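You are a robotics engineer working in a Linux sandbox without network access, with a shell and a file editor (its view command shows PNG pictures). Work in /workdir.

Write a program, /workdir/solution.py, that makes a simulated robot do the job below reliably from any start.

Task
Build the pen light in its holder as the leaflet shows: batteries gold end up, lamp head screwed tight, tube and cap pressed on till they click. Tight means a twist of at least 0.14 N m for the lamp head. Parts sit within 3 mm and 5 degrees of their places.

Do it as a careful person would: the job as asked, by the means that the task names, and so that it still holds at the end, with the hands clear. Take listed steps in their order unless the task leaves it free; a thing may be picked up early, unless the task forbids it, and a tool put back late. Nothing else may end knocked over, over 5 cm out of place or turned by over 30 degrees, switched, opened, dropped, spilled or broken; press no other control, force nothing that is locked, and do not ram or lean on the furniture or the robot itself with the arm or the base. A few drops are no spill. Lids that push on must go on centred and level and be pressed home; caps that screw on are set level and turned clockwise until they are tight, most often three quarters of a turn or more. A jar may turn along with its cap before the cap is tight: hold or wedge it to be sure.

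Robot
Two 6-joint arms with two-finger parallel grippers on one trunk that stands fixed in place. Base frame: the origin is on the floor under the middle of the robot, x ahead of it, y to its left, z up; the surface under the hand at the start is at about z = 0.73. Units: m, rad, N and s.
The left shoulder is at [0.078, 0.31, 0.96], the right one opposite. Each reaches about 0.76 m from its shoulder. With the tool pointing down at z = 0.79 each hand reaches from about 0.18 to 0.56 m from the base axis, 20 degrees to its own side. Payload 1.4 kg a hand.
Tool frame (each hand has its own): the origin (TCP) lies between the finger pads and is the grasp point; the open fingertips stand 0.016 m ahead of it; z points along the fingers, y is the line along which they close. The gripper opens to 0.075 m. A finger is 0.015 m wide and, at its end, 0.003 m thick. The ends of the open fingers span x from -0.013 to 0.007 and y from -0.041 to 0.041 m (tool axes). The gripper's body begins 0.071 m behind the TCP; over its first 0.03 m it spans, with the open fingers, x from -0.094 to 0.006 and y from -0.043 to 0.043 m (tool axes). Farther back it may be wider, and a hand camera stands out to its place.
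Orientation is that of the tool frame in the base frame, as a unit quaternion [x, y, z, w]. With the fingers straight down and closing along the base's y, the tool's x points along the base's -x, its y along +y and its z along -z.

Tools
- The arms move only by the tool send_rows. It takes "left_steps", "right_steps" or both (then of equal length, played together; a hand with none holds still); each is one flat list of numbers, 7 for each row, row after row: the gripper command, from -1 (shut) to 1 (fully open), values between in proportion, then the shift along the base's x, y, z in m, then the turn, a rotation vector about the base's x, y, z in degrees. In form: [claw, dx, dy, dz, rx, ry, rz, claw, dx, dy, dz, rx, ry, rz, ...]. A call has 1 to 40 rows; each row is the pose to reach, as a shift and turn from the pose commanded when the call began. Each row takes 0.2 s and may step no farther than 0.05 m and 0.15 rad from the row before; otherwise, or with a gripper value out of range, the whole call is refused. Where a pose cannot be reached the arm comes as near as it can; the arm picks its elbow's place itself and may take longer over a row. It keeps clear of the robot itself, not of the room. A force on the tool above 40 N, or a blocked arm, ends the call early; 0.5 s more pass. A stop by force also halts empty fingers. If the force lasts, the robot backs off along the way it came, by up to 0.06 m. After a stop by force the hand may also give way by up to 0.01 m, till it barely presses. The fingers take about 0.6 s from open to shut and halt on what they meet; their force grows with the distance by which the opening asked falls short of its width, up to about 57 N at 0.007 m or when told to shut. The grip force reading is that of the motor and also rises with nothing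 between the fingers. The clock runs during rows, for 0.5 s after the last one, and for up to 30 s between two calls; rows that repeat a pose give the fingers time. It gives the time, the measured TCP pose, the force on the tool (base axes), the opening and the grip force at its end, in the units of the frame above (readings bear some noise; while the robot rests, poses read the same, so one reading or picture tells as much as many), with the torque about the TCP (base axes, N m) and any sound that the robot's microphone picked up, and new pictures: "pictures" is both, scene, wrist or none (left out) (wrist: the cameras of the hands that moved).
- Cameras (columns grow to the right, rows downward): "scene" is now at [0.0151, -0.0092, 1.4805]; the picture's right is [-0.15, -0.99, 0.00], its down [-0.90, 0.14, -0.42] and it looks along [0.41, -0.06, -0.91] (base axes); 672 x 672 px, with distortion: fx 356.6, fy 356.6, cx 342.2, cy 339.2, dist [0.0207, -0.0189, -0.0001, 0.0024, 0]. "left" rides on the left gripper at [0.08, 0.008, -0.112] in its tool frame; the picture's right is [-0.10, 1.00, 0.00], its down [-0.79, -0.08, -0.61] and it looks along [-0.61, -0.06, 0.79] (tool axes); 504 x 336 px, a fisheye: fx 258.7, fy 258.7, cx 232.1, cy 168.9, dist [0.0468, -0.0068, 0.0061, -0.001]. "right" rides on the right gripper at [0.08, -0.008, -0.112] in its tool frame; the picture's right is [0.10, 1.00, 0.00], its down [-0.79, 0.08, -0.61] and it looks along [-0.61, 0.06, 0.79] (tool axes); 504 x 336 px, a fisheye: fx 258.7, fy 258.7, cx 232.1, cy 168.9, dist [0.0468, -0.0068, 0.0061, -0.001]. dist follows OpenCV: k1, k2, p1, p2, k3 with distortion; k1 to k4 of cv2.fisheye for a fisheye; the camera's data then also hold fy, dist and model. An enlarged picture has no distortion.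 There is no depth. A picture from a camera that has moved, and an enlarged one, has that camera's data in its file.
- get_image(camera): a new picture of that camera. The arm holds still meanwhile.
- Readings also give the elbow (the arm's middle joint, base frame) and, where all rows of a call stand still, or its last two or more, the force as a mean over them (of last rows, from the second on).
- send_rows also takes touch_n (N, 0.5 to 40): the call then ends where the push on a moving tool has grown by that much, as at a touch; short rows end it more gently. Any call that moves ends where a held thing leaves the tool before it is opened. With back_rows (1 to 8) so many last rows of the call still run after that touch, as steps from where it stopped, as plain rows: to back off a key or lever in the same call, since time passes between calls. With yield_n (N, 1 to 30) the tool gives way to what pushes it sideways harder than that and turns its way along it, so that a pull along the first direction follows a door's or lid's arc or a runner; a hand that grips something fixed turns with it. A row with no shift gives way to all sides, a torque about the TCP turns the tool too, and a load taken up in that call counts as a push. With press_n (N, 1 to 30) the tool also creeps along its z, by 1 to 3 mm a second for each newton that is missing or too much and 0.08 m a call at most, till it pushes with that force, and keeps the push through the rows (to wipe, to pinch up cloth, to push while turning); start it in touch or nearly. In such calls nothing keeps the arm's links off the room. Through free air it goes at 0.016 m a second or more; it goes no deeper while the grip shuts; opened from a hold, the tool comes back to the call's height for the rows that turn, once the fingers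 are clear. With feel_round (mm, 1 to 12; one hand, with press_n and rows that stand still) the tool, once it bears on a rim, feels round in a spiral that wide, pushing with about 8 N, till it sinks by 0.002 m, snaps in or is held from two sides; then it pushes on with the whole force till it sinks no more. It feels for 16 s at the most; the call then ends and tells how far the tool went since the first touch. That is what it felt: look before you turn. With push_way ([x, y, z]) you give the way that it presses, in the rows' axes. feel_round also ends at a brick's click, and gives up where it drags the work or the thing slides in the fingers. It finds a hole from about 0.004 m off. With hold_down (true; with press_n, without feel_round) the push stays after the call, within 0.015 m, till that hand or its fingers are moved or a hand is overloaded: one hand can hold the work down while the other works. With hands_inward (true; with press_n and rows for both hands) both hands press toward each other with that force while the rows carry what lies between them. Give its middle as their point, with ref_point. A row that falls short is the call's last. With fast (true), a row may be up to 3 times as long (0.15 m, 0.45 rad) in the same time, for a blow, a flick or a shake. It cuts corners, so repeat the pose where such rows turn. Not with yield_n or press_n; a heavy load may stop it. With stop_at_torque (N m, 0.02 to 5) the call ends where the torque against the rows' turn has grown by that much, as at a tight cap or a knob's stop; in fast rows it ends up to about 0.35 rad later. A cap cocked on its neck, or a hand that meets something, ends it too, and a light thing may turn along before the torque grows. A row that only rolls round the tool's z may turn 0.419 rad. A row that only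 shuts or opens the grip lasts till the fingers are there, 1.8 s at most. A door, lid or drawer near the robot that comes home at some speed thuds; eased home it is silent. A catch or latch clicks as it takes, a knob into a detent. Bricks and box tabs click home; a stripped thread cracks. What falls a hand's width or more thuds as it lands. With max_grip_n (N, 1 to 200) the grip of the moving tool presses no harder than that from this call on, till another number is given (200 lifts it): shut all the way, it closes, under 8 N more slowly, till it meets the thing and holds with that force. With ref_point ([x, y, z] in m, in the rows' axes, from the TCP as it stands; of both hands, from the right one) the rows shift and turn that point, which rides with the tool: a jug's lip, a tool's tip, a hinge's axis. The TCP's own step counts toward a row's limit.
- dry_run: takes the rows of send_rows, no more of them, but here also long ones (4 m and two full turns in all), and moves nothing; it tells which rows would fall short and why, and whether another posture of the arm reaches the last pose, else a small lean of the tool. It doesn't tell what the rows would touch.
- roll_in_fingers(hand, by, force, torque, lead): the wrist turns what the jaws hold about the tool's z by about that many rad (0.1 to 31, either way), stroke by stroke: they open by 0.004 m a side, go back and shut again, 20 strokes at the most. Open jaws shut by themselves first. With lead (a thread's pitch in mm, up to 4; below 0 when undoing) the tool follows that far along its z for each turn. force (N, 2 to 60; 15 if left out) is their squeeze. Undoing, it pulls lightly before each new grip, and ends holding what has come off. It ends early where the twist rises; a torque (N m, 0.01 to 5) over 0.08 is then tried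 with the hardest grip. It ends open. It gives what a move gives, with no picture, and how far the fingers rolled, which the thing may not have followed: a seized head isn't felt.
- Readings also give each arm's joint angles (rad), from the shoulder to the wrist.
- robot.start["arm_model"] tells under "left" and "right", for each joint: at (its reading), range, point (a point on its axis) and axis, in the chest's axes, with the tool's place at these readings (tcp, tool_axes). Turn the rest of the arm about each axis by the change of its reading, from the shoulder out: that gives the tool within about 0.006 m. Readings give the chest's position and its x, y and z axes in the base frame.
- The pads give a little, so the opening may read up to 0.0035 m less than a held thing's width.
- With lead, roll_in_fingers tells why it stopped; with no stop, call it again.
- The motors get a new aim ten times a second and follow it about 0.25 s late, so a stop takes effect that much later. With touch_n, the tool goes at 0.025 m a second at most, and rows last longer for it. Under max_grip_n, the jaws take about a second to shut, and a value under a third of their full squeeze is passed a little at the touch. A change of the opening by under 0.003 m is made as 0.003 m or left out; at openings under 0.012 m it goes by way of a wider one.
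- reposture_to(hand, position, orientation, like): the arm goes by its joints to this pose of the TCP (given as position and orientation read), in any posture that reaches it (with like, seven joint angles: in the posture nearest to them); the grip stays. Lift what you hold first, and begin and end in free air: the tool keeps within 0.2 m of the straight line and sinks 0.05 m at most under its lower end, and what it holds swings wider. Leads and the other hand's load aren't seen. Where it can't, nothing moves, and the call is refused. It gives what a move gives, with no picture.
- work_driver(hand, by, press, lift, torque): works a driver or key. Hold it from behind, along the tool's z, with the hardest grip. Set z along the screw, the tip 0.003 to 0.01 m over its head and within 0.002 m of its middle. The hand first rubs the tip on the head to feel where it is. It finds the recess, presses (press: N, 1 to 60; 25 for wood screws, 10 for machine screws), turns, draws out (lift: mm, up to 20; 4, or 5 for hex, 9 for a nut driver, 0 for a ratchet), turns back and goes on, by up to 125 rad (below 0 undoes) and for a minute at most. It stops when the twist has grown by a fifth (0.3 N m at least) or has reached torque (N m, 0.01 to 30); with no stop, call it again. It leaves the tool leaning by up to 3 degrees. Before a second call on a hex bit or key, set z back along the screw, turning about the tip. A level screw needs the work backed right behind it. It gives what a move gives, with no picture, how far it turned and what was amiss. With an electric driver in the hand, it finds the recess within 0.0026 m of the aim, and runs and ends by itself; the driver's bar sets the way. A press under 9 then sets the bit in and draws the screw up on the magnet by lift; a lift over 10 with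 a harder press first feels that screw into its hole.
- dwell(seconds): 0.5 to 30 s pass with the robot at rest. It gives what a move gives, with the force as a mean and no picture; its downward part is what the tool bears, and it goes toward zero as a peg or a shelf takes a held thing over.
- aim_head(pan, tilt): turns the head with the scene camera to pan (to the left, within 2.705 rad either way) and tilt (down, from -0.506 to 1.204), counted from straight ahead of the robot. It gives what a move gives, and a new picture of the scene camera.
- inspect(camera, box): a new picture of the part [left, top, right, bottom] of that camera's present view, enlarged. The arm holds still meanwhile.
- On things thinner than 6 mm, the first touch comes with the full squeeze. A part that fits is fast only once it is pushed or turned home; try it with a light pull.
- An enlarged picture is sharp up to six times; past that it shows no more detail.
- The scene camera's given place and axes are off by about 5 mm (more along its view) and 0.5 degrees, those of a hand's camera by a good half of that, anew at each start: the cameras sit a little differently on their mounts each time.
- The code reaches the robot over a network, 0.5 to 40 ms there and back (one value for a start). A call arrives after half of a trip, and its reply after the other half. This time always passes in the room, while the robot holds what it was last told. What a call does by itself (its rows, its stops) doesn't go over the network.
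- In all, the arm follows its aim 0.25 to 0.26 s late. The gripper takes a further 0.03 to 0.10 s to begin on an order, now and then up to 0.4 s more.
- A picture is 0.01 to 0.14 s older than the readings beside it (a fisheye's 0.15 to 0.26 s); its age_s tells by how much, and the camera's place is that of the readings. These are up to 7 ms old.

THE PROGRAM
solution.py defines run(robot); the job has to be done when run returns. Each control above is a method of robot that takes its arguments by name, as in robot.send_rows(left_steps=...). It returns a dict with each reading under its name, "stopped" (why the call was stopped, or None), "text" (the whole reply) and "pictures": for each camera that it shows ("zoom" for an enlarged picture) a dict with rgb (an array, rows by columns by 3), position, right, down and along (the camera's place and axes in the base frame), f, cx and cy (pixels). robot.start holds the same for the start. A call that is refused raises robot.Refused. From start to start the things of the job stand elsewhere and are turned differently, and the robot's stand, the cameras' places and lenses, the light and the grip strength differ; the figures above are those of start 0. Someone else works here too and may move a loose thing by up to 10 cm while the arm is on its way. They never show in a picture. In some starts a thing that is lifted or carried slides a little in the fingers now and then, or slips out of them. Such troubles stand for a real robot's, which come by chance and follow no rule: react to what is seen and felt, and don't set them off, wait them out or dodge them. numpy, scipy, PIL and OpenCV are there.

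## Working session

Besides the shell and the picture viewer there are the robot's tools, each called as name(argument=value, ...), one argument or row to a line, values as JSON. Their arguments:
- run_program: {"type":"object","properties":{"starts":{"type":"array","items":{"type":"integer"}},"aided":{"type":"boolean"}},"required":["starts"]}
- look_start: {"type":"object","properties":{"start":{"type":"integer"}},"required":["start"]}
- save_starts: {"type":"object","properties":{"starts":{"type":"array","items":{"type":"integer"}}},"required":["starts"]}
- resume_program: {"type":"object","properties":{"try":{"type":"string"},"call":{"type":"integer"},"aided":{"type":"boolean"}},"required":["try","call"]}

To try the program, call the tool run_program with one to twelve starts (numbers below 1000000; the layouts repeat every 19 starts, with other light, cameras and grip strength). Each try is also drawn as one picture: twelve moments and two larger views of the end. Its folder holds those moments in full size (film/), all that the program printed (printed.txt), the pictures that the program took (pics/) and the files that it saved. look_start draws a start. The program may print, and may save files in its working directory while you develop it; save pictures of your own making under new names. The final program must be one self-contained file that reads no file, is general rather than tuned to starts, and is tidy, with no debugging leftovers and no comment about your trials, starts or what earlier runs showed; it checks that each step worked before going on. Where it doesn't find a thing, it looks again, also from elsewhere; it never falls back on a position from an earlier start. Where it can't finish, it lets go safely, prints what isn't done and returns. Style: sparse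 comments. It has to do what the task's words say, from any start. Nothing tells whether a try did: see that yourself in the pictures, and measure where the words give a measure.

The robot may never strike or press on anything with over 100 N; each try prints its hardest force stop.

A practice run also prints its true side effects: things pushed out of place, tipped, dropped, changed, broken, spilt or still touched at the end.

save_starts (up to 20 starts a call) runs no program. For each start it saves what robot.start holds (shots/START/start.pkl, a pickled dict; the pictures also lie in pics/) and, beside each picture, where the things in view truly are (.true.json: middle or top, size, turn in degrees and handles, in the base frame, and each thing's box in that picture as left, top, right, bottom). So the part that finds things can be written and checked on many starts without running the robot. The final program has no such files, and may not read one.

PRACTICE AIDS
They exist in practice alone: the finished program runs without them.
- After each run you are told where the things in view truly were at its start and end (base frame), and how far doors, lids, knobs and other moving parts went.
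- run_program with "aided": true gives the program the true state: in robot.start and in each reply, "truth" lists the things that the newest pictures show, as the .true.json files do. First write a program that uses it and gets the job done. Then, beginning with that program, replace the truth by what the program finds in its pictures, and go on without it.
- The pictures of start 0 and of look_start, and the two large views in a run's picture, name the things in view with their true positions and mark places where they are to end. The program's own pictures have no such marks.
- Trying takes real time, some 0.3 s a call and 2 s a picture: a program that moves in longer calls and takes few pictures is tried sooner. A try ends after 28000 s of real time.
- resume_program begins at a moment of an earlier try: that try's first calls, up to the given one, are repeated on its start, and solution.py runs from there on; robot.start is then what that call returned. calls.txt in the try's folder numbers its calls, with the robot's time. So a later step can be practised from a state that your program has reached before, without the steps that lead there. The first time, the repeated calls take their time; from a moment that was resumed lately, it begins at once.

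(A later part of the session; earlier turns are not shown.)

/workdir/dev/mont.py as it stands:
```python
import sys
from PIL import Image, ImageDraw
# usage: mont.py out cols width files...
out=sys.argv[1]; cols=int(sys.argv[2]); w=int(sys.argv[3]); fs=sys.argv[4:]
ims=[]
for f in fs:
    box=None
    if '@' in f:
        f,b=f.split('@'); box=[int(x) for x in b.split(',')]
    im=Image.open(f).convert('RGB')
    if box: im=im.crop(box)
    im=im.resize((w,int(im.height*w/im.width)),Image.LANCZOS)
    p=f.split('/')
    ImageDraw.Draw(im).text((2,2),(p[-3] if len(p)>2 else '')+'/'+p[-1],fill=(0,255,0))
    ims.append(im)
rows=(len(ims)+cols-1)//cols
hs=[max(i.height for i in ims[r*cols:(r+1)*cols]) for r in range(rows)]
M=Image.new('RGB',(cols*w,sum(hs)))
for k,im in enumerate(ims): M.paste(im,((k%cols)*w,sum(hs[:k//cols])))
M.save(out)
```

```bash
cd /workdir && cat src/f_scene.py dev/off.py dev/vis.py dev/ed.py; cat solution.py | tail -120
```

```text
# ---------------------------------------------------------------- finding things

BENCH = np.array([[0.24, -0.6], [0.9, 0.6]])
CELL = 0.006
FLIP = pose(R=exp_rot([np.pi, 0, 0]))


def spin(degrees):
    return pose(R=exp_rot(np.radians(degrees) * UP))


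def within_reach(point):
    near = min(norm((point - shoulder)[:2]) for shoulder in SHOULDER.values()) < 0.76
    return near and (point[:2] > BENCH[0] - 0.04).all() and (point[:2] < BENCH[1]).all()


def resting_poses(kind, step=15):
    """The ways in which a part can rest on a level surface, its middle over the origin."""
    lying = pose([-kind.height / 2, 0, kind.radius], exp_rot([0, np.pi / 2, 0]))
    poses = [pose()] + [spin(a) @ lying for a in range(0, 180 if kind.two_ended else 360, step)]
    return poses if kind.two_ended else poses + [pose(kind.height * UP) @ FLIP]


def grown(mask, pixels):
    return cv2.dilate(np.uint8(mask > 0), np.ones((2 * pixels + 1, 2 * pixels + 1))) > 0


class Survey:
    """A picture of the bench, split by how its colours differ from the table's."""

    def __init__(self, view, table=None):
        spots = view.project(np.mgrid[0.25:0.7:20j, -0.4:0.4:30j, TABLE:1].reshape(3, 1, -1).T)
        self.view, self.table = view, np.median(view.sample(view.rgb, spots), 0) if table is None else table
        logs = np.log((view.rgb + 6) / (self.table + 6))
        red, blue, light = logs[..., 0] - logs[..., 1], logs[..., 2] - logs[..., 1], logs.mean(2)
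        masks = {"pink": (red > 0.25) & (blue > 0.12),
                 "dark": ((light < -0.9) | (light < -0.5) & (blue > 0.03)) & (np.abs(red) < 0.25),
                 "glass": (blue > 0.15) & (blue < 0.5) & (red < -0.04) & (red > -0.25) & (light > -0.6),
                 "green": (red < -0.1) & (blue < 0),
                 "wood": (red + 0.1 * light > 0.05) & (blue < -0.05),
                 "other": (blue > 0.14) | (red < -0.12) | (light < -1)}
        self.masks = {name: ~grown(~grown(mask, 1), 1) for name, mask in masks.items()}
        patches = ndimage.label(self.masks["wood"] | grown(self.masks["green"], 2))[0]
        self.masks["block"] = np.isin(patches, patches[self.masks["green"]])

    def stamp(self, body, family):
        """Weights that favour the colour on a body and its absence round it, and their corner."""
        marks = self.view.draw([body] + family)
        around = grown(marks, 3)
        left, top, wide, high = cv2.boundingRect(np.uint8(around))
        inside, around = (mask[top:top + high, left:left + wide] for mask in (marks == 1, around))
        rim = around & ~inside
        return inside / max(inside.sum(), 1) - rim / max(rim.sum(), 1), left, top

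    def patches(self, colour, known):
        return np.where(grown(self.view.draw(known), 1), 0.4, self.masks[colour]).astype(np.float32)

    def likeness(self, body, family, patches):
        stamp, left, top = self.stamp(body, family)
        return (stamp * patches[top:top + stamp.shape[0], left:left + stamp.shape[1]]).sum()

    def candidates(self, body, family, patches, poses):
        """Poses on the table whose silhouettes match the patches, best first."""
        view, found = self.view, []
        _, _, stats, middles = cv2.connectedComponentsWithStats(np.uint8(patches == 1))
        for (x, y, wide, high, area), middle in zip(stats[1:], middles[1:]):
            if area < 10 or not within_reach(view.on_level([middle[0], y + high], TABLE)):
                continue
            for T in poses:
                body.T = pose(TABLE * UP) @ T
                level = body.middle[2]
                body.nudge(view.on_level(middle, level) - body.middle)
                stamp, left, top = self.stamp(body, family)
                if not 0 < 0.15 * (stamp > 0).sum() < area:
                    break
                anchor = np.clip(np.round(middle).astype(int) - [left, top], 0, np.array(stamp.shape[::-1]) - 1)
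                margin = max(stamp.shape)
                x0, y0 = max(x - margin, 0), max(y - margin, 0)
                match = cv2.filter2D(patches[y0:y + high + margin, x0:x + wide + margin], -1, stamp,
                                     anchor=anchor.tolist())
                _, score, _, best = cv2.minMaxLoc(match[y - y0:y - y0 + high, x - x0:x - x0 + wide])
                body.nudge(view.on_level(np.add(best, [x, y]), level) - body.middle)
                if score > 0.3 and within_reach(body.middle):
                    found.append((score, body.T))
        return [T for _, T in sorted(found, key=lambda pair: -pair[0])]

    def obstacles(self, known, hands):
        """For cells over the bench, the distance to whatever else may be standing on it."""
        view = self.view
        unknown = ~(grown(view.draw(known), 3) | grown(view.draw(hands), 25))
        low, tall = (ndimage.binary_opening(mask & unknown, iterations=2)
                     for mask in (self.masks["wood"] | self.masks["other"], self.masks["other"]))
        low = ndimage.binary_closing(low, iterations=6)
        cells = np.moveaxis(np.mgrid[BENCH[0, 0]:BENCH[1, 0]:CELL, BENCH[0, 1]:BENCH[1, 1]:CELL, 0:1], 0, -1)[:, :, 0]
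        layers = []
        for height in np.arange(0, 0.3, CELL):
            mask = low if height < 0.065 else tall
            layers.append(view.sample(mask.astype(np.uint8), view.project(cells + (TABLE + height) * UP)) > 0)
        filled = np.logical_and.accumulate(np.stack(layers, -1), -1)
        return ndimage.distance_transform_edt(~filled) * CELL - CELL / 2


class Scene:
    """What is known of the bench, kept up to date by pictures."""

    def __init__(self, robot):
        self.belief = Belief()
        self.arms = [Arm(robot, side, self.belief) for side in SIDES]
        self.camera = Camera(robot, "scene", robot.aim_head(pan=0, tilt=0.95)["pictures"]["scene"])
        self.belief.reset(self.camera, spread(3.5, 0.35))
        self.things = []
        self.distances = None

    @property
    def hands(self):
        return [body for arm in self.arms for body in [arm.hand] + arm.fingers]

    def add(self, body, cov):
        self.things.append(body)
        self.belief.reset(body, cov)
        return body

    def forget(self, body):
        self.things = [thing for thing in self.things if body not in thing.lineage()]

    def tally(self, view, bodies):
        """How many points of the bodies' outlines the view confirms, and of how many."""
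        lines = [Outline(view, body, self.things + self.hands) for body in bodies]
        return sum(line.support() * len(line) for line in lines), max(sum(map(len, lines)), 20)

    def match(self, view, *groups):
        bodies = sum(groups, [])
        fit = self.belief.fit(view, bodies, self.things + self.hands)
        for group in groups:
            fit.search(view, group)
        fit.refine(view, bodies)
        return fit

    def confirm(self, view, *groups, need=0.5):
        """Learns from the view if it shows each group of bodies about where it is expected."""
        fit = self.match(view, *groups)
        if any(np.divide(*self.tally(view, group)) < need for group in groups):
            fit.undo()
            return False
        self.belief.absorb(fit)
        return True

    def find(self, survey, body, colour, poses, cov):
        """Looks closer at the likeliest places of a body, and adds it where it fits best."""
        family = [thing for thing in self.things if body in thing.lineage()]
        known = [thing for thing in self.things + self.hands if thing not in family]
        candidates = survey.candidates(body, family, survey.patches(colour, known), poses)
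        self.add(body, cov)
        for _ in range(3):
            if not candidates:
                break
            middles = np.array([Body(body.shape, T).middle for T in candidates])
            near = norm(middles - middles[0]) < 0.04
            close = Survey(self.camera.view(middles[0], 0.16), survey.table)
            patches, tried = close.patches(colour, known), []
            for k in np.flatnonzero(near)[:8]:
                body.T = candidates[k]
                fit = self.match(close.view, [body] + family)
                seen, count = self.tally(close.view, [body] + family)
                tried.append((k, 2 * seen - count, count, close.likeness(body, family, patches), body.T[2, 2]))
                fit.undo()
            ks, edges, counts, likeness, upright = np.transpose(tried)
            print(colour, np.round(np.c_[edges / counts.max(), likeness, upright] * 100).astype(int).tolist())  #DBG
            best = np.argmax(edges / counts.max() + 2 * likeness + 0.15 * upright)
            body.T = candidates[int(ks[best])]
            if likeness[best] > 0.4 and self.confirm(close.view, [body] + family):
                return True
            candidates = [T for T, done in zip(candidates, near) if not done]
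        self.forget(body)
        return False
# offline robot made from saved scene zooms
import glob,pickle,time,sys
for f in sorted(glob.glob('/workdir/src/*.py'))+['/workdir/dev/vis.py']: exec(compile(open(f).read(),f,'exec'))
np.set_printoptions(precision=1,suppress=True,linewidth=200)
U=np.array([1e3,1e3,1e3,57.3,57.3,57.3])
LAY=json.load(open('/workdir/dev/layouts.json'))
class Off:
    def __init__(s,n):
        s.start=pickle.load(open(f'shots/{n}/start.pkl','rb')); s.d=f'runs/013_start{n}/pics/'; s.z=[load_pic(f) for f in sorted(glob.glob(s.d+'*zoom.png'))[:4]]; s.raw=load_pic(s.d+'001_scene.png')
    def aim_head(s,**k): return {'pictures':{'scene':s.raw}}
    def inspect(s,camera,box):
        k=672/(box[2]-box[0]); f=s.raw['f']*k; c=(np.array([s.raw['cx'],s.raw['cy']])-box[:2])*k; out=np.zeros((672,672,3),np.uint8)
        for z in s.z[:1 if k<2 else 4]:
            a=f/z['f']; cv2.warpAffine(z['rgb'],np.array([[a,0,c[0]-a*z['cx']],[0,a,c[1]-a*z['cy']]]),(672,672),out,cv2.INTER_LINEAR,cv2.BORDER_TRANSPARENT)
        return {'pictures':{'zoom':dict(rgb=out,f=f,cx=c[0],cy=c[1])}}
if __name__=='__main__':
  ims=[]
  for n in range(12):
    t=time.time(); S=Scene(Off(n)); S.arms=[]; sv=Survey(S.camera.view(np.array([.5,0,TABLE]),.56)); tr={x['name']:x for x in (LAY[str(n)] if isinstance(LAY,dict) else LAY[n])}; o=[]
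    for nm,b,col,ps in [('pink liner',Part(LINER,pose()),'pink',resting_poses(LINER)),('holder',Body(HOLDER,pose()),'dark',[spin(a) for a in range(-90,90,10)]),('battery block',Body(BLOCK,pose()),'block',[spin(a) for a in range(0,180,10)])]+[(k.name,Part(k,pose()),k.colour,resting_poses(k)) for k in (HEAD,TUBE,CAP)]:
        if nm=='battery block': [S.add(Part(BATTERY,T,b),spread([.4,.4,.1],1.5)) for T in SLOTS]
        if nm=='holder': g=S.add(Body(grip_shape(),NECK,b),spread(.3,.5))
        ok=S.find(sv,b,col,ps,spread([4,4,.1],[.2,.2,6]))
        c=np.array(tr[nm]['centre']) if nm in tr else np.array(tr['peg block']['centre'])+[0,.23,.004]
        o.append(f"{nm[-5:]} {(b.middle-c)*1e3 if ok else None} {b.T[2,2]:.0f}")
    t1=time.time(); D=sv.obstacles(S.things,[]); print(n,*o,round(t1-t,1),round(time.time()-t1,1))
    ims.append(cv2.resize(cv2.applyColorMap(((D<0).sum(2)*8).clip(0,255).astype(np.uint8)[::-1,::-1],cv2.COLORMAP_JET)[...,::-1],None,fx=2.5,fy=2.5))
  sheet(ims,'tmp/a.png',3)
import json
from PIL import Image
def load_pic(f):
    p=json.load(open(f[:-4]+'.json')); p={k:(np.array(v) if isinstance(v,list) else v) for k,v in p.items()}
    p['rgb']=np.array(Image.open(f).convert('RGB')); return p
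def cam_T(p):
    u,_,v=np.linalg.svd(np.stack([p['right'],p['down'],p['along']],1)); return pose(p['position'],u@v)
def overlay(view,bodies,occ,s=2,crop=True,size=600):
    im=cv2.resize(np.clip(view.rgb,0,255).astype(np.uint8),None,fx=s,fy=s,interpolation=cv2.INTER_CUBIC); allp=[]
    for b in bodies:
        o=Outline(view,b,occ)
        if not len(o): continue
        off,cl=o.offsets(1.5); allp.append(o.pixels)
        for u,f,c in zip(o.pixels,off,cl):
            cv2.circle(im,tuple(np.round(((u+.5)*s-.5)*8).astype(int)),10,(0,255,0) if abs(f)<1.5 and c>.15 else (255,0,0),-1,cv2.LINE_AA,3)
    if crop and allp:
        a=np.concatenate(allp)*s; c=(a.min(0)+a.max(0))/2; h=min((a.max(0)-a.min(0)).max()/2+25*s,len(im)/2); c=np.clip(c,h,len(im)-h)
        im=im[int(c[1]-h):int(c[1]+h),int(c[0]-h):int(c[0]+h)]
    return cv2.resize(im,(size,size),interpolation=cv2.INTER_AREA)
def sheet(ims,f,cols=3):
    while len(ims)%cols: ims=ims+[ims[0]*0]
    Image.fromarray(np.vstack([np.hstack(ims[i:i+cols]) for i in range(0,len(ims),cols)])).save(f)
def sub(f,a,b,n=1):
    f=f if '/' in f else next(iter(__import__('glob').glob(f'/workdir/src/{f}_*.py')))
    s=open(f).read(); assert a in s,(f,a); assert n==0 or s.count(a)==n,(f,a,s.count(a)); open(f,'w').write(s.replace(a,b))
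def between(f,a,b,new):
    f=f if '/' in f else next(iter(__import__('glob').glob(f'/workdir/src/{f}_*.py')))
    s=open(f).read(); i=s.index(a); j=s.index(b,i+1) if b else len(s); open(f,'w').write(s[:i]+new+s[j:])
    return np.stack([yaw, lift, elbow + BEND, pitch - lift - elbow - BEND, swing, roll], -1)


def chain(side, q):
    """The tool pose, a point on each joint axis, and those axes."""
    out = np.array([np.cos(q[0]), np.sin(q[0]), 0.0])
    level = np.array([-out[1], out[0], 0.0])

    def lean(angle):
        return out * np.sin(angle) + UP * np.cos(angle)

    pitch = q[1] + q[2] + q[3]
    links = [SHOULDER[side], 0.02 * out, UPPER_ARM * lean(q[1]),
             FOREARM * lean(q[1] + q[2] - BEND), 0.074 * lean(pitch), np.zeros(3)]
    points = np.cumsum(links, 0)
    across = lean(pitch + np.pi / 2)
    z = lean(pitch) * np.cos(q[4]) + level * np.sin(q[4])
    x = across * np.cos(q[5]) + np.cross(z, across) * np.sin(q[5])
    R = np.stack([x, np.cross(z, x), z], 1)
    return pose(points[5] + R @ WRIST_TO_TCP, R), points, np.array([UP, level, level, level, -across, z])


def tool_pose(side, q):
    return chain(side, q)[0]


def jacobian(side, q):
    T, points, axes = chain(side, q)
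    return np.r_[np.cross(axes, T[:3, 3] - points).T, axes.T]

import pickle, time
def reading(r,side): return pose(r[side+'_position'],Rotation.from_quat(r[side+'_orientation']).as_matrix())
class A:
    def __init__(s,robot,side):
        s.robot=robot; s.side=side; s.cmd=reading(robot.start,side); s.claw=1; s.log=[]
    def go(s,T,n=None,hold=2,**kw):
        g=gap(s.cmd,T); n=n or int(max(norm(g[:3])/0.035,norm(g[3:])/0.12))+1
        rows=[]
        for i in list(range(1,n+1))+[n]*hold: rows+=[s.claw,*(g[:3]*i/n),*np.degrees(g[3:]*i/n)]
        r=s.robot.send_rows(**{s.side+'_steps':[float(x) for x in rows]},**kw); s.cmd=T
        s.log.append((T,{k:v for k,v in r.items() if k!='pictures'}))
        if r['stopped']: print(r['text'])
        return r

def cam_pose(p): return pose(p['position'],np.stack([p['right'],p['down'],p['along']],1))
def rawpix(p,X):
    c=apply(inv(cam_pose(p)),np.atleast_2d(X)); K=np.array([[p['f'],0,p['cx']],[0,p['fy'],p['cy']],[0,0,1]])
    if p['model']=='fisheye': return cv2.fisheye.projectPoints(c[None],np.zeros(3),np.zeros(3),K,np.array(p['dist']))[0][0]
    return cv2.projectPoints(c,np.zeros(3),np.zeros(3),K,np.array(p['dist']))[0][:,0]
def zoom(robot,name,p,X,size):
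    u=rawpix(p,X)[0]; h=p['f']*size/2/norm(np.array(X)-p['position'])
    return robot.inspect(camera=name,box=[float(v) for v in [u[0]-h,u[1]-h,u[0]+h,u[1]+h]])
def extra(r): return [l for l in r['text'].split('\n') if not l.startswith(('left_','left joints','right_','right joints','chest','head','time'))]
class B:
    def __init__(s,robot,side):
        s.robot=robot; s.side=side; s.cmd=reading(robot.start,side); s.claw=1; s.log=[]; s.r=robot.start
    @property
    def q(s): return joints_for(s.side,reading(s.r,s.side))
    @property
    def qc(s): return joints_for(s.side,s.cmd)
    def send(s,Ts,tag='',**kw):
        rows=[]
        for T in Ts:
            g=gap(s.cmd,T); rows+=[s.claw,*g[:3],*np.degrees(g[3:])]
        s.r=r=s.robot.send_rows(**{s.side+'_steps':[float(x) for x in rows]},**kw); s.cmd=Ts[-1]
        s.log.append((tag,s.cmd,{k:v for k,v in r.items() if k!='pictures'}))
        return r
    def goq(s,q,tag='',hold=0,**kw):
        q0=s.qc; n=int(max(np.abs(q-q0).sum()/.14,norm(gap(s.cmd,tool_pose(s.side,q))[:3])/.035))+1
        return s.send([tool_pose(s.side,q0+(q-q0)*i/n) for i in list(range(1,n+1))+[n]*hold],tag,**kw)
    def go(s,T,tag='',**kw): return s.goq(joints_for(s.side,T),tag,**kw)
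    def line(s,d,n,tag='',hold=0,**kw):
        return s.send([moved(s.cmd,np.array(d)*i/n) for i in list(range(1,n+1))+[n]*hold],tag,**kw)
import pickle
def qof(r,s):
    j=r[s+'_joint angles']; m=1 if s=='right' else -1; return np.array([m*j[0],j[1],j[3],j[4],m*(np.pi/2-j[5]),m*j[6]])
class C:
    def __init__(s,robot,side): s.robot=robot; s.side=side; s.q=qof(robot.start,side); s.aim=s.q.copy(); s.claw=1; s.log=[]
    def send(s,qs,tag='',**kw):
        T0=tool_pose(s.side,s.aim); rows=[]
        for q in qs:
            g=gap(T0,tool_pose(s.side,q)); rows+=[s.claw,*g[:3],*np.degrees(g[3:])]
        r=s.robot.send_rows(**{s.side+'_steps':[float(x) for x in rows]},**kw); s.aim=qs[-1].copy(); s.q=qof(r,s.side)
        s.log.append((tag,s.aim,s.q,{k:v for k,v in r.items() if k not in('pictures','truth')}))
        if r['stopped'] or 'reach' in r['text']: print(tag,extra(r))
        return r
    def go(s,q,tag='',hold=0,**kw):
        g=gap(tool_pose(s.side,s.aim),tool_pose(s.side,q))
        n=int(max(np.abs(q-s.aim).sum()/.14,norm(g[:3])/.035))+1
        qs=[s.aim+(q-s.aim)*i/n for i in list(range(1,n+1))+[n]*hold]
        for i in range(0,len(qs),40): r=s.send(qs[i:i+40],tag,**kw)
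        return r
def run(robot):
    arms={s:C(robot,s) for s in SIDES}
    sc=robot.aim_head(pan=0,tilt=0.95)['pictures']['scene']
    park=lambda s: joints_for(s,pose([.30,.37 if s=='left' else -.37,.98],tool_axes(-50 if s=='left' else 50,45)))
    for s in SIDES: arms[s].go(park(s),hold=2)
    r=robot.inspect(camera='scene',box=[126,130,546,550])
    peg=[t for t in r['truth']+robot.start['truth'] if t['name']=='blue liner'][0]['centre']; g=np.array([peg[0]+.045,peg[1]+.23,.821])
    robot.inspect(camera='scene',box=[126,220,366,460]); robot.inspect(camera='scene',box=[306,220,546,460])
    zoom(robot,'scene',sc,g-[0,0,.02],.2)
    for s in SIDES:
        p=robot.get_image(camera=s)['pictures'][s]
        try: zoom(robot,s,p,g,.2)
        except robot.Refused as e: print(e)
    if abs(g[0]-.535)<.01: return
    print(robot.dry_run(right_steps=[1,.01,0,0,0,0,0]))
    rng=np.random.default_rng(1); out=[]
    for s in SIDES:
        A=arms[s]; n=0
        while n<16:
            h=rng.uniform(-100,100);t=rng.uniform(5,65); R=tool_axes(h,t)@exp_rot([0,0,rng.normal()*.2])
            T=pose(g+[0,0,.03]-R@[-.3,0,1]*rng.uniform(0.03,.2),R); q=joints_for(s,T)
            if not ((q>Q_LOW+[0,.1,.3,.15,.15,.15])&(q<Q_HIGH-.15)).all() or apply(T,[.08,0,-.112])[2]<.875 or T[2,3]<.88: continue
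            q2=q-[0,.1,0,0,0,0]; n+=1
            A.go(q2); r=A.go(q,hold=3)
            p=robot.inspect(camera=s,box=[92,0,372,280])['pictures']['zoom']
            out.append((s,A.q,A.aim,r,p)); A.go(q2)
        A.go(park(s))
    pickle.dump(out,open('log.pkl','wb'))
```

```bash
cd /workdir && ls runs runs/013_start0 runs/013_start0/pics tmp | head -150; python3 - <<'E'
import json
L=json.load(open('dev/layouts.json'))
l=L['0'] if isinstance(L,dict) else L[0]
for t in l: print(t)
E
```

```text
runs:
002_start0
003_start0
006_start0
007_start0
008_start1
008_start2
008_start3
008_start4
009_start1
009_start2
009_start3
010_start1
010_start2
011_start0
012_start0
012_start1
012_start2
012_start8
013_start0
013_start1
013_start10
013_start11
013_start2
013_start3
013_start4
013_start5
013_start6
013_start7
013_start8
013_start9

runs/013_start0:
calls.txt
film
film.png
pics
printed.txt
solution.py

runs/013_start0/pics:
000_left.json
000_left.png
000_right.json
000_right.png
000_scene.json
000_scene.png
001_scene.json
001_scene.png
005_zoom.json
005_zoom.png
006_zoom.json
006_zoom.png
007_zoom.json
007_zoom.png
008_zoom.json
008_zoom.png
009_left.json
009_left.png
010_zoom.json
010_zoom.png
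011_right.json
011_right.png
012_zoom.json
012_zoom.png

tmp:
a.png
b.png
cal.pkl
cal8.pkl
o.txt
t.py
{'name': 'slim battery', 'centre': [0.447, 0.026, 0.757], 'size': [0.01, 0.01, 0.044], 'yaw': -97.0, 'tilt': 0, 'foot_top_z': [0.735, 0.779], 'box': [169, 144, 179, 163]}
{'name': 'slim battery', 'centre': [0.443, -0.014, 0.757], 'size': [0.01, 0.01, 0.044], 'yaw': -97.0, 'tilt': 0, 'foot_top_z': [0.735, 0.779], 'box': [144, 146, 156, 162]}
{'name': 'slim battery', 'centre': [0.438, -0.054, 0.757], 'size': [0.01, 0.01, 0.044], 'yaw': -97.0, 'tilt': 0, 'foot_top_z': [0.735, 0.779], 'box': [121, 146, 133, 163]}
{'name': 'pink liner', 'centre': [0.33, -0.195, 0.78], 'size': [0.028, 0.028, 0.1], 'yaw': -147.0, 'tilt': 0, 'foot_top_z': [0.73, 0.83], 'box': [-2, 95, 50, 145]}
{'name': 'lamp head', 'centre': [0.513, 0.167, 0.748], 'size': [0.038, 0.038, 0.036], 'yaw': -172.0, 'tilt': 0, 'foot_top_z': [0.73, 0.766], 'box': [256, 154, 279, 181]}
{'name': 'clear tube', 'centre': [0.607, 0.007, 0.747], 'size': [0.034, 0.034, 0.112], 'yaw': 142.0, 'tilt': 90, 'foot_top_z': [0.73, 0.764], 'box': [166, 196, 217, 230]}
{'name': 'end cap', 'centre': [0.674, -0.224, 0.739], 'size': [0.04, 0.04, 0.019], 'yaw': -150.0, 'tilt': 0, 'foot_top_z': [0.73, 0.749]}
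{'name': 'battery block', 'centre': [0.443, -0.014, 0.739], 'size': [0.13, 0.044, 0.018], 'yaw': -97.0, 'tilt': 0, 'foot_top_z': [0.73, 0.748], 'box': [112, 129, 195, 160]}
{'name': 'pen light grip', 'centre': [0.535, -0.15, 0.777], 'size': [0.037, 0.037, 0.087], 'yaw': -90.0, 'tilt': 0, 'foot_top_z': [0.734, 0.821], 'box': [83, 194, 112, 229]}
{'name': 'blue liner', 'centre': [0.49, -0.38, 0.79], 'size': [0.028, 0.028, 0.1], 'yaw': -90.0, 'tilt': 0, 'foot_top_z': [0.74, 0.84], 'box': [-11, 179, 27, 226]}
{'name': 'small parcel', 'centre': [0.555, 0.32, 0.76], 'size': [0.16, 0.11, 0.06], 'yaw': -6.0, 'tilt': 0, 'foot_top_z': [0.73, 0.79], 'box': [321, 135, 398, 217]}
{'name': 'peg block', 'centre': [0.535, -0.38, 0.744], 'size': [0.06, 0.15, 0.028], 'yaw': -90.0, 'tilt': 0, 'foot_top_z': [0.73, 0.758], 'box': [5, 171, 56, 221]}
```

View /workdir/start0/pics/000_scene.png

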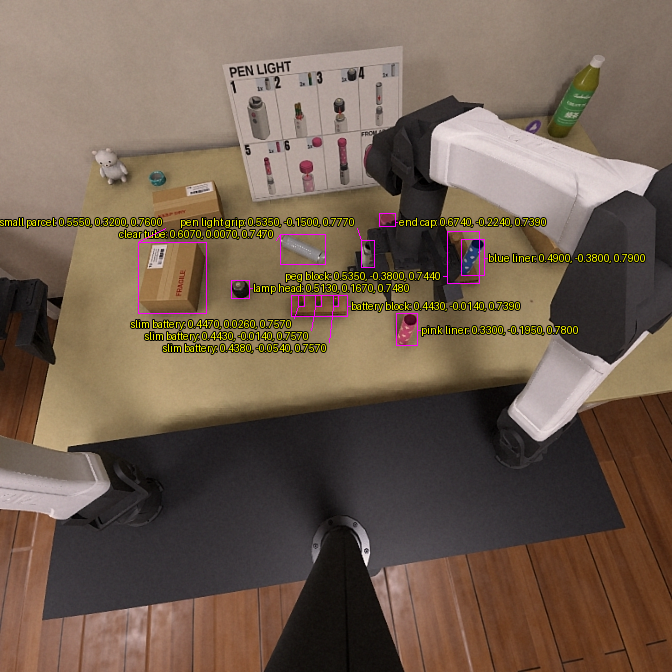

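```bash
cd /workdir && python3 dev/mont.py tmp/a.png 3 500 runs/013_start0/pics/005_zoom.png runs/013_start0/pics/008_zoom.png runs/013_start0/pics/009_left.png runs/013_start0/pics/010_zoom.png runs/013_start0/pics/011_right.png runs/013_start0/pics/012_zoom.png; cat dev/fing.py | head -60; python3 - <<'E'
import json
L=json.load(open('/workdir/dev/layouts.json'))
for k in range(19):
    l=L[str(k)] if isinstance(L,dict) else L[k]
    print(k,' '.join(f"{t['name'].split()[-1] if t['name'] not in ('blue liner','peg block') else t['name'][:3]}({t['centre'][0]:.2f},{t['centre'][1]:.2f}{','+str(int(t['yaw'])) if t['name'] in ('clear tube','battery block','pen light grip') else ''})" for t in l if t['name'] not in('slim battery','blue liner','peg block')))
E
```

```text
for f in ['src/a_kin.py','src/b_shape.py','src/c_parts.py','src/d_vision.py','dev/vis.py','dev/bundle.py']: exec(open(f).read())
import pickle
np.set_printoptions(precision=2,suppress=True,linewidth=200)
U=np.array([1e3,1e3,1e3,57.3,57.3,57.3])
def reading(r,side): return pose(r[side+'_position'],Rotation.from_quat(r[side+'_orientation']).as_matrix())
def qof(r,s):
    j=r[s+'_joint angles']; m=1 if s=='right' else -1; return np.array([m*j[0],j[1],j[3],j[4],m*(np.pi/2-j[5]),m*j[6]])
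M={};E=[]
for s in SIDES:
    Ms=[]
    for n in range(59):
        st=pickle.load(open(f'shots/{n}/start.pkl','rb')); Ms.append(inv(tool_pose(s,qof(st,s)))@cam_T(st['pictures'][s])); E.append(gap(tool_pose(s,qof(st,s)),reading(st,s)))
    g=np.array([gap(Ms[0],m) for m in Ms]); M[s]=moved(Ms[0],g.mean(0)); print(s,g.std(0)*U,M[s][:3,3]*1e3,log_rot(M[s][:3,:3])*100)
print(np.mean(E,0)*U,np.std(E,0)*U)
print(st['pictures']['left']['right'],st['pictures']['left']['position'])
ZS=[-57,-40,-25,-2,6,16]
def make(d):
    S={}
    rings=[rect(d[f'b{k}'],d[f'x{k}'],d[f'i{k}'],d[f'o{k}'],z) for k,z in enumerate(ZS)]
    for name, flip in (('finger+', 1), ('finger-', -1)):
        rs = [(q * [1, flip, 1])[::flip] for q in rings]
        S[name] = Shape().loft(rs + [np.tile(rs[-1].mean(0), (4, 1))], [NONE,NONE]+[DARK] * 4, spacing=0.0015)
        for a, b in zip(rs, rs[1:]): S[name].solid([a, b])
    return S
D={}
for k,v in enumerate([(-88,6,2,25),(-49,6,1.3,19),(-33,6.5,.8,13),(-14,6.5,0,5),(-9,6.5,0,3.8),(-2,6.5,0,2.2)]):
    for c,x in zip('bxio',v): D[f'{c}{k}']=x
S=make(D); out=[]
def undist(p):
    K=np.array([[p['f'],0,p['cx']],[0,p['fy'],p['cy']],[0,0,1]]); K2=np.array([[520,0,252],[0,520,200],[0,0,1.]])
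    a,b=cv2.fisheye.initUndistortRectifyMap(K,np.array(p['dist']),np.eye(3),K2,(504,504),cv2.CV_32FC1)
    return dict(rgb=cv2.remap(np.array(p['rgb']),a,b,cv2.INTER_CUBIC),f=520,cx=252,cy=200)
def case(s,p,w,cam=None):
    cam=Body(None,M[s]); v=View(p,cam,np.ones(3)); bs=[]
    for nm,sg in (('finger+',1),('finger-',-1)):
        b=Body(S[nm],pose([0,sg*w/2,0])); b.name=nm; bs.append(b)
    F=Fit({cam:spread(2,.25)},bs); F.search(v,bs); F.refine([v],bs); out.append((v,bs,F)); return v,bs,F
for n in range(0,40):
    st=pickle.load(open(f'shots/{n}/start.pkl','rb'))
    for s in SIDES: case(s,undist(st['pictures'][s]),st[s+'_width'])

def multi(s,pw):
    cam=Body(None,M[s]); vs=[];bs=[]
    for i,(p,w) in enumerate(pw):
        off=Body(None,pose([10*i,0,0]))
        v=View(p,cam,np.ones(3)); v.own=[]
        for nm,sg in (('finger+',1),('finger-',-1)):
            b=Body(S[nm],pose([0,sg*w/2,0])); b.name=nm; bs.append(b); v.own.append(b)
        vs.append(v)
    F=Fit({cam:spread(2,.25)},[]); F.search(vs[0],vs[0].own); F.refine(vs,bs); out.append((vs,bs,F))
_i=Outline.__init__
def init(s,view,body,others,border=3):
    _i(s,view,body,others,border if body in getattr(view,'own',[body]) else 1000)
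Outline.__init__=init
multi('right',[(load_pic(f'runs/011_start0/pics/{n}_zoom.png'),w) for n,w in (('014',.075),('016',.0375),('018',.01125))])
L=pickle.load(open('runs/012_start8/log.pkl','rb'))
for l in (L[:4][::-1],L[14:18][::-1]): multi(l[0][0],[(p,r[s+'_width']) for s,g,cmd,r,p in l])
out=out[:30]+out[80:]
bundle(out,D,[k for k in D if k[1] not in '01'],make,reaches=(5,4,3,2,2,1.5,1.5),sig=.7)
G=np.array([gap(F.start[0],F.free[0].T)*U for v,bs,F in out]); print(G[:30].mean(0),G[:30].std(0)); print(G[[1,16,17]]);print(G[30:])
0 liner(0.33,-0.20) head(0.51,0.17) tube(0.61,0.01,142) cap(0.67,-0.22) block(0.44,-0.01,-97) grip(0.54,-0.15,-90) parcel(0.56,0.32)
1 liner(0.56,-0.32) head(0.52,0.13) tube(0.55,-0.12,-70) cap(0.40,-0.12) block(0.39,0.08,-73) parcel(0.57,-0.48) grip(0.54,0.00,-90) parcel(0.56,0.47)
2 liner(0.64,-0.20) head(0.64,0.11) tube(0.55,0.13,11) cap(0.36,0.08) block(0.47,0.16,-81) grip(0.54,0.00,-90) parcel(0.57,-0.48) parcel(0.56,0.47)
3 liner(0.48,-0.01) head(0.50,0.33) tube(0.66,0.06,-73) cap(0.47,0.17) parcel(0.62,-0.48) block(0.57,0.20,-89) parcel(0.60,0.47) grip(0.58,0.00,-90)
4 liner(0.46,-0.11) head(0.35,0.03) tube(0.65,-0.23,-174) cap(0.36,-0.20) parcel(0.57,-0.53) parcel(0.56,0.42)
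5 liner(0.51,-0.05) head(0.53,0.05) tube(0.62,-0.14,94) cap(0.47,-0.11) grip(0.58,-0.05,-90) parcel(0.60,0.42) block(0.55,0.17,-98) parcel(0.62,-0.53)
6 liner(0.64,-0.17) head(0.53,0.06) tube(0.33,-0.22,-133) cap(0.48,-0.17) block(0.43,-0.00,-106) grip(0.54,-0.10,-90) parcel(0.56,0.37)
7 liner(0.66,-0.35) head(0.52,-0.23) tube(0.41,-0.22,-66) cap(0.58,0.03) parcel(0.56,0.37) parcel(0.57,-0.58)
8 liner(0.69,-0.09) head(0.62,-0.20) tube(0.48,-0.17,175) cap(0.41,-0.02) block(0.42,0.12,-52) grip(0.54,-0.05,-90) parcel(0.56,0.42)
9 liner(0.57,-0.06) head(0.50,0.14) tube(0.65,-0.05,-157) cap(0.55,-0.30) grip(0.54,0.05,-90) parcel(0.56,0.52) parcel(0.57,-0.43)
10 liner(0.47,-0.11) head(0.69,0.03) tube(0.66,-0.09,23) cap(0.46,-0.25) block(0.45,0.05,-124) parcel(0.56,0.32) grip(0.54,-0.15,-90) parcel(0.57,-0.63)
11 liner(0.33,-0.20) head(0.64,-0.09) tube(0.50,-0.07,-72) cap(0.43,-0.22) grip(0.54,-0.15,-90) parcel(0.56,0.32) block(0.47,0.05,-84)
12 liner(0.57,-0.17) head(0.37,0.16) tube(0.66,0.15,-105) cap(0.44,0.09) block(0.50,0.09,-86) grip(0.54,-0.05,-90) parcel(0.56,0.42)
13 liner(0.48,-0.27) head(0.68,-0.00) tube(0.63,-0.22,-153) cap(0.46,-0.10) parcel(0.56,0.32) parcel(0.57,-0.63) block(0.45,0.03,-73) grip(0.54,-0.15,-90)
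14 liner(0.62,-0.18) head(0.74,-0.05) tube(0.36,-0.23,91) cap(0.53,-0.18) block(0.48,0.12,-100) parcel(0.57,-0.53) grip(0.54,-0.05,-90) parcel(0.56,0.42)
15 liner(0.72,-0.11) head(0.55,0.31) tube(0.44,0.01,-30) cap(0.62,-0.12) block(0.53,0.16,-53) grip(0.64,0.00,-90) parcel(0.68,-0.48) parcel(0.66,0.47)
16 liner(0.68,-0.12) head(0.55,-0.16) tube(0.37,-0.05,14) cap(0.67,-0.23) grip(0.54,-0.05,-90) parcel(0.56,0.42) block(0.51,0.09,-121) parcel(0.57,-0.53)
17 liner(0.58,-0.12) head(0.54,0.27) tube(0.67,0.17,-103) cap(0.51,-0.10) block(0.46,0.20,-102) parcel(0.57,-0.48) grip(0.54,0.00,-90) parcel(0.56,0.47)
18 liner(0.72,-0.12) head(0.51,-0.14) tube(0.62,-0.12,-86) cap(0.54,0.12) block(0.36,0.04,-71) grip(0.54,0.00,-90) parcel(0.57,-0.48)
```

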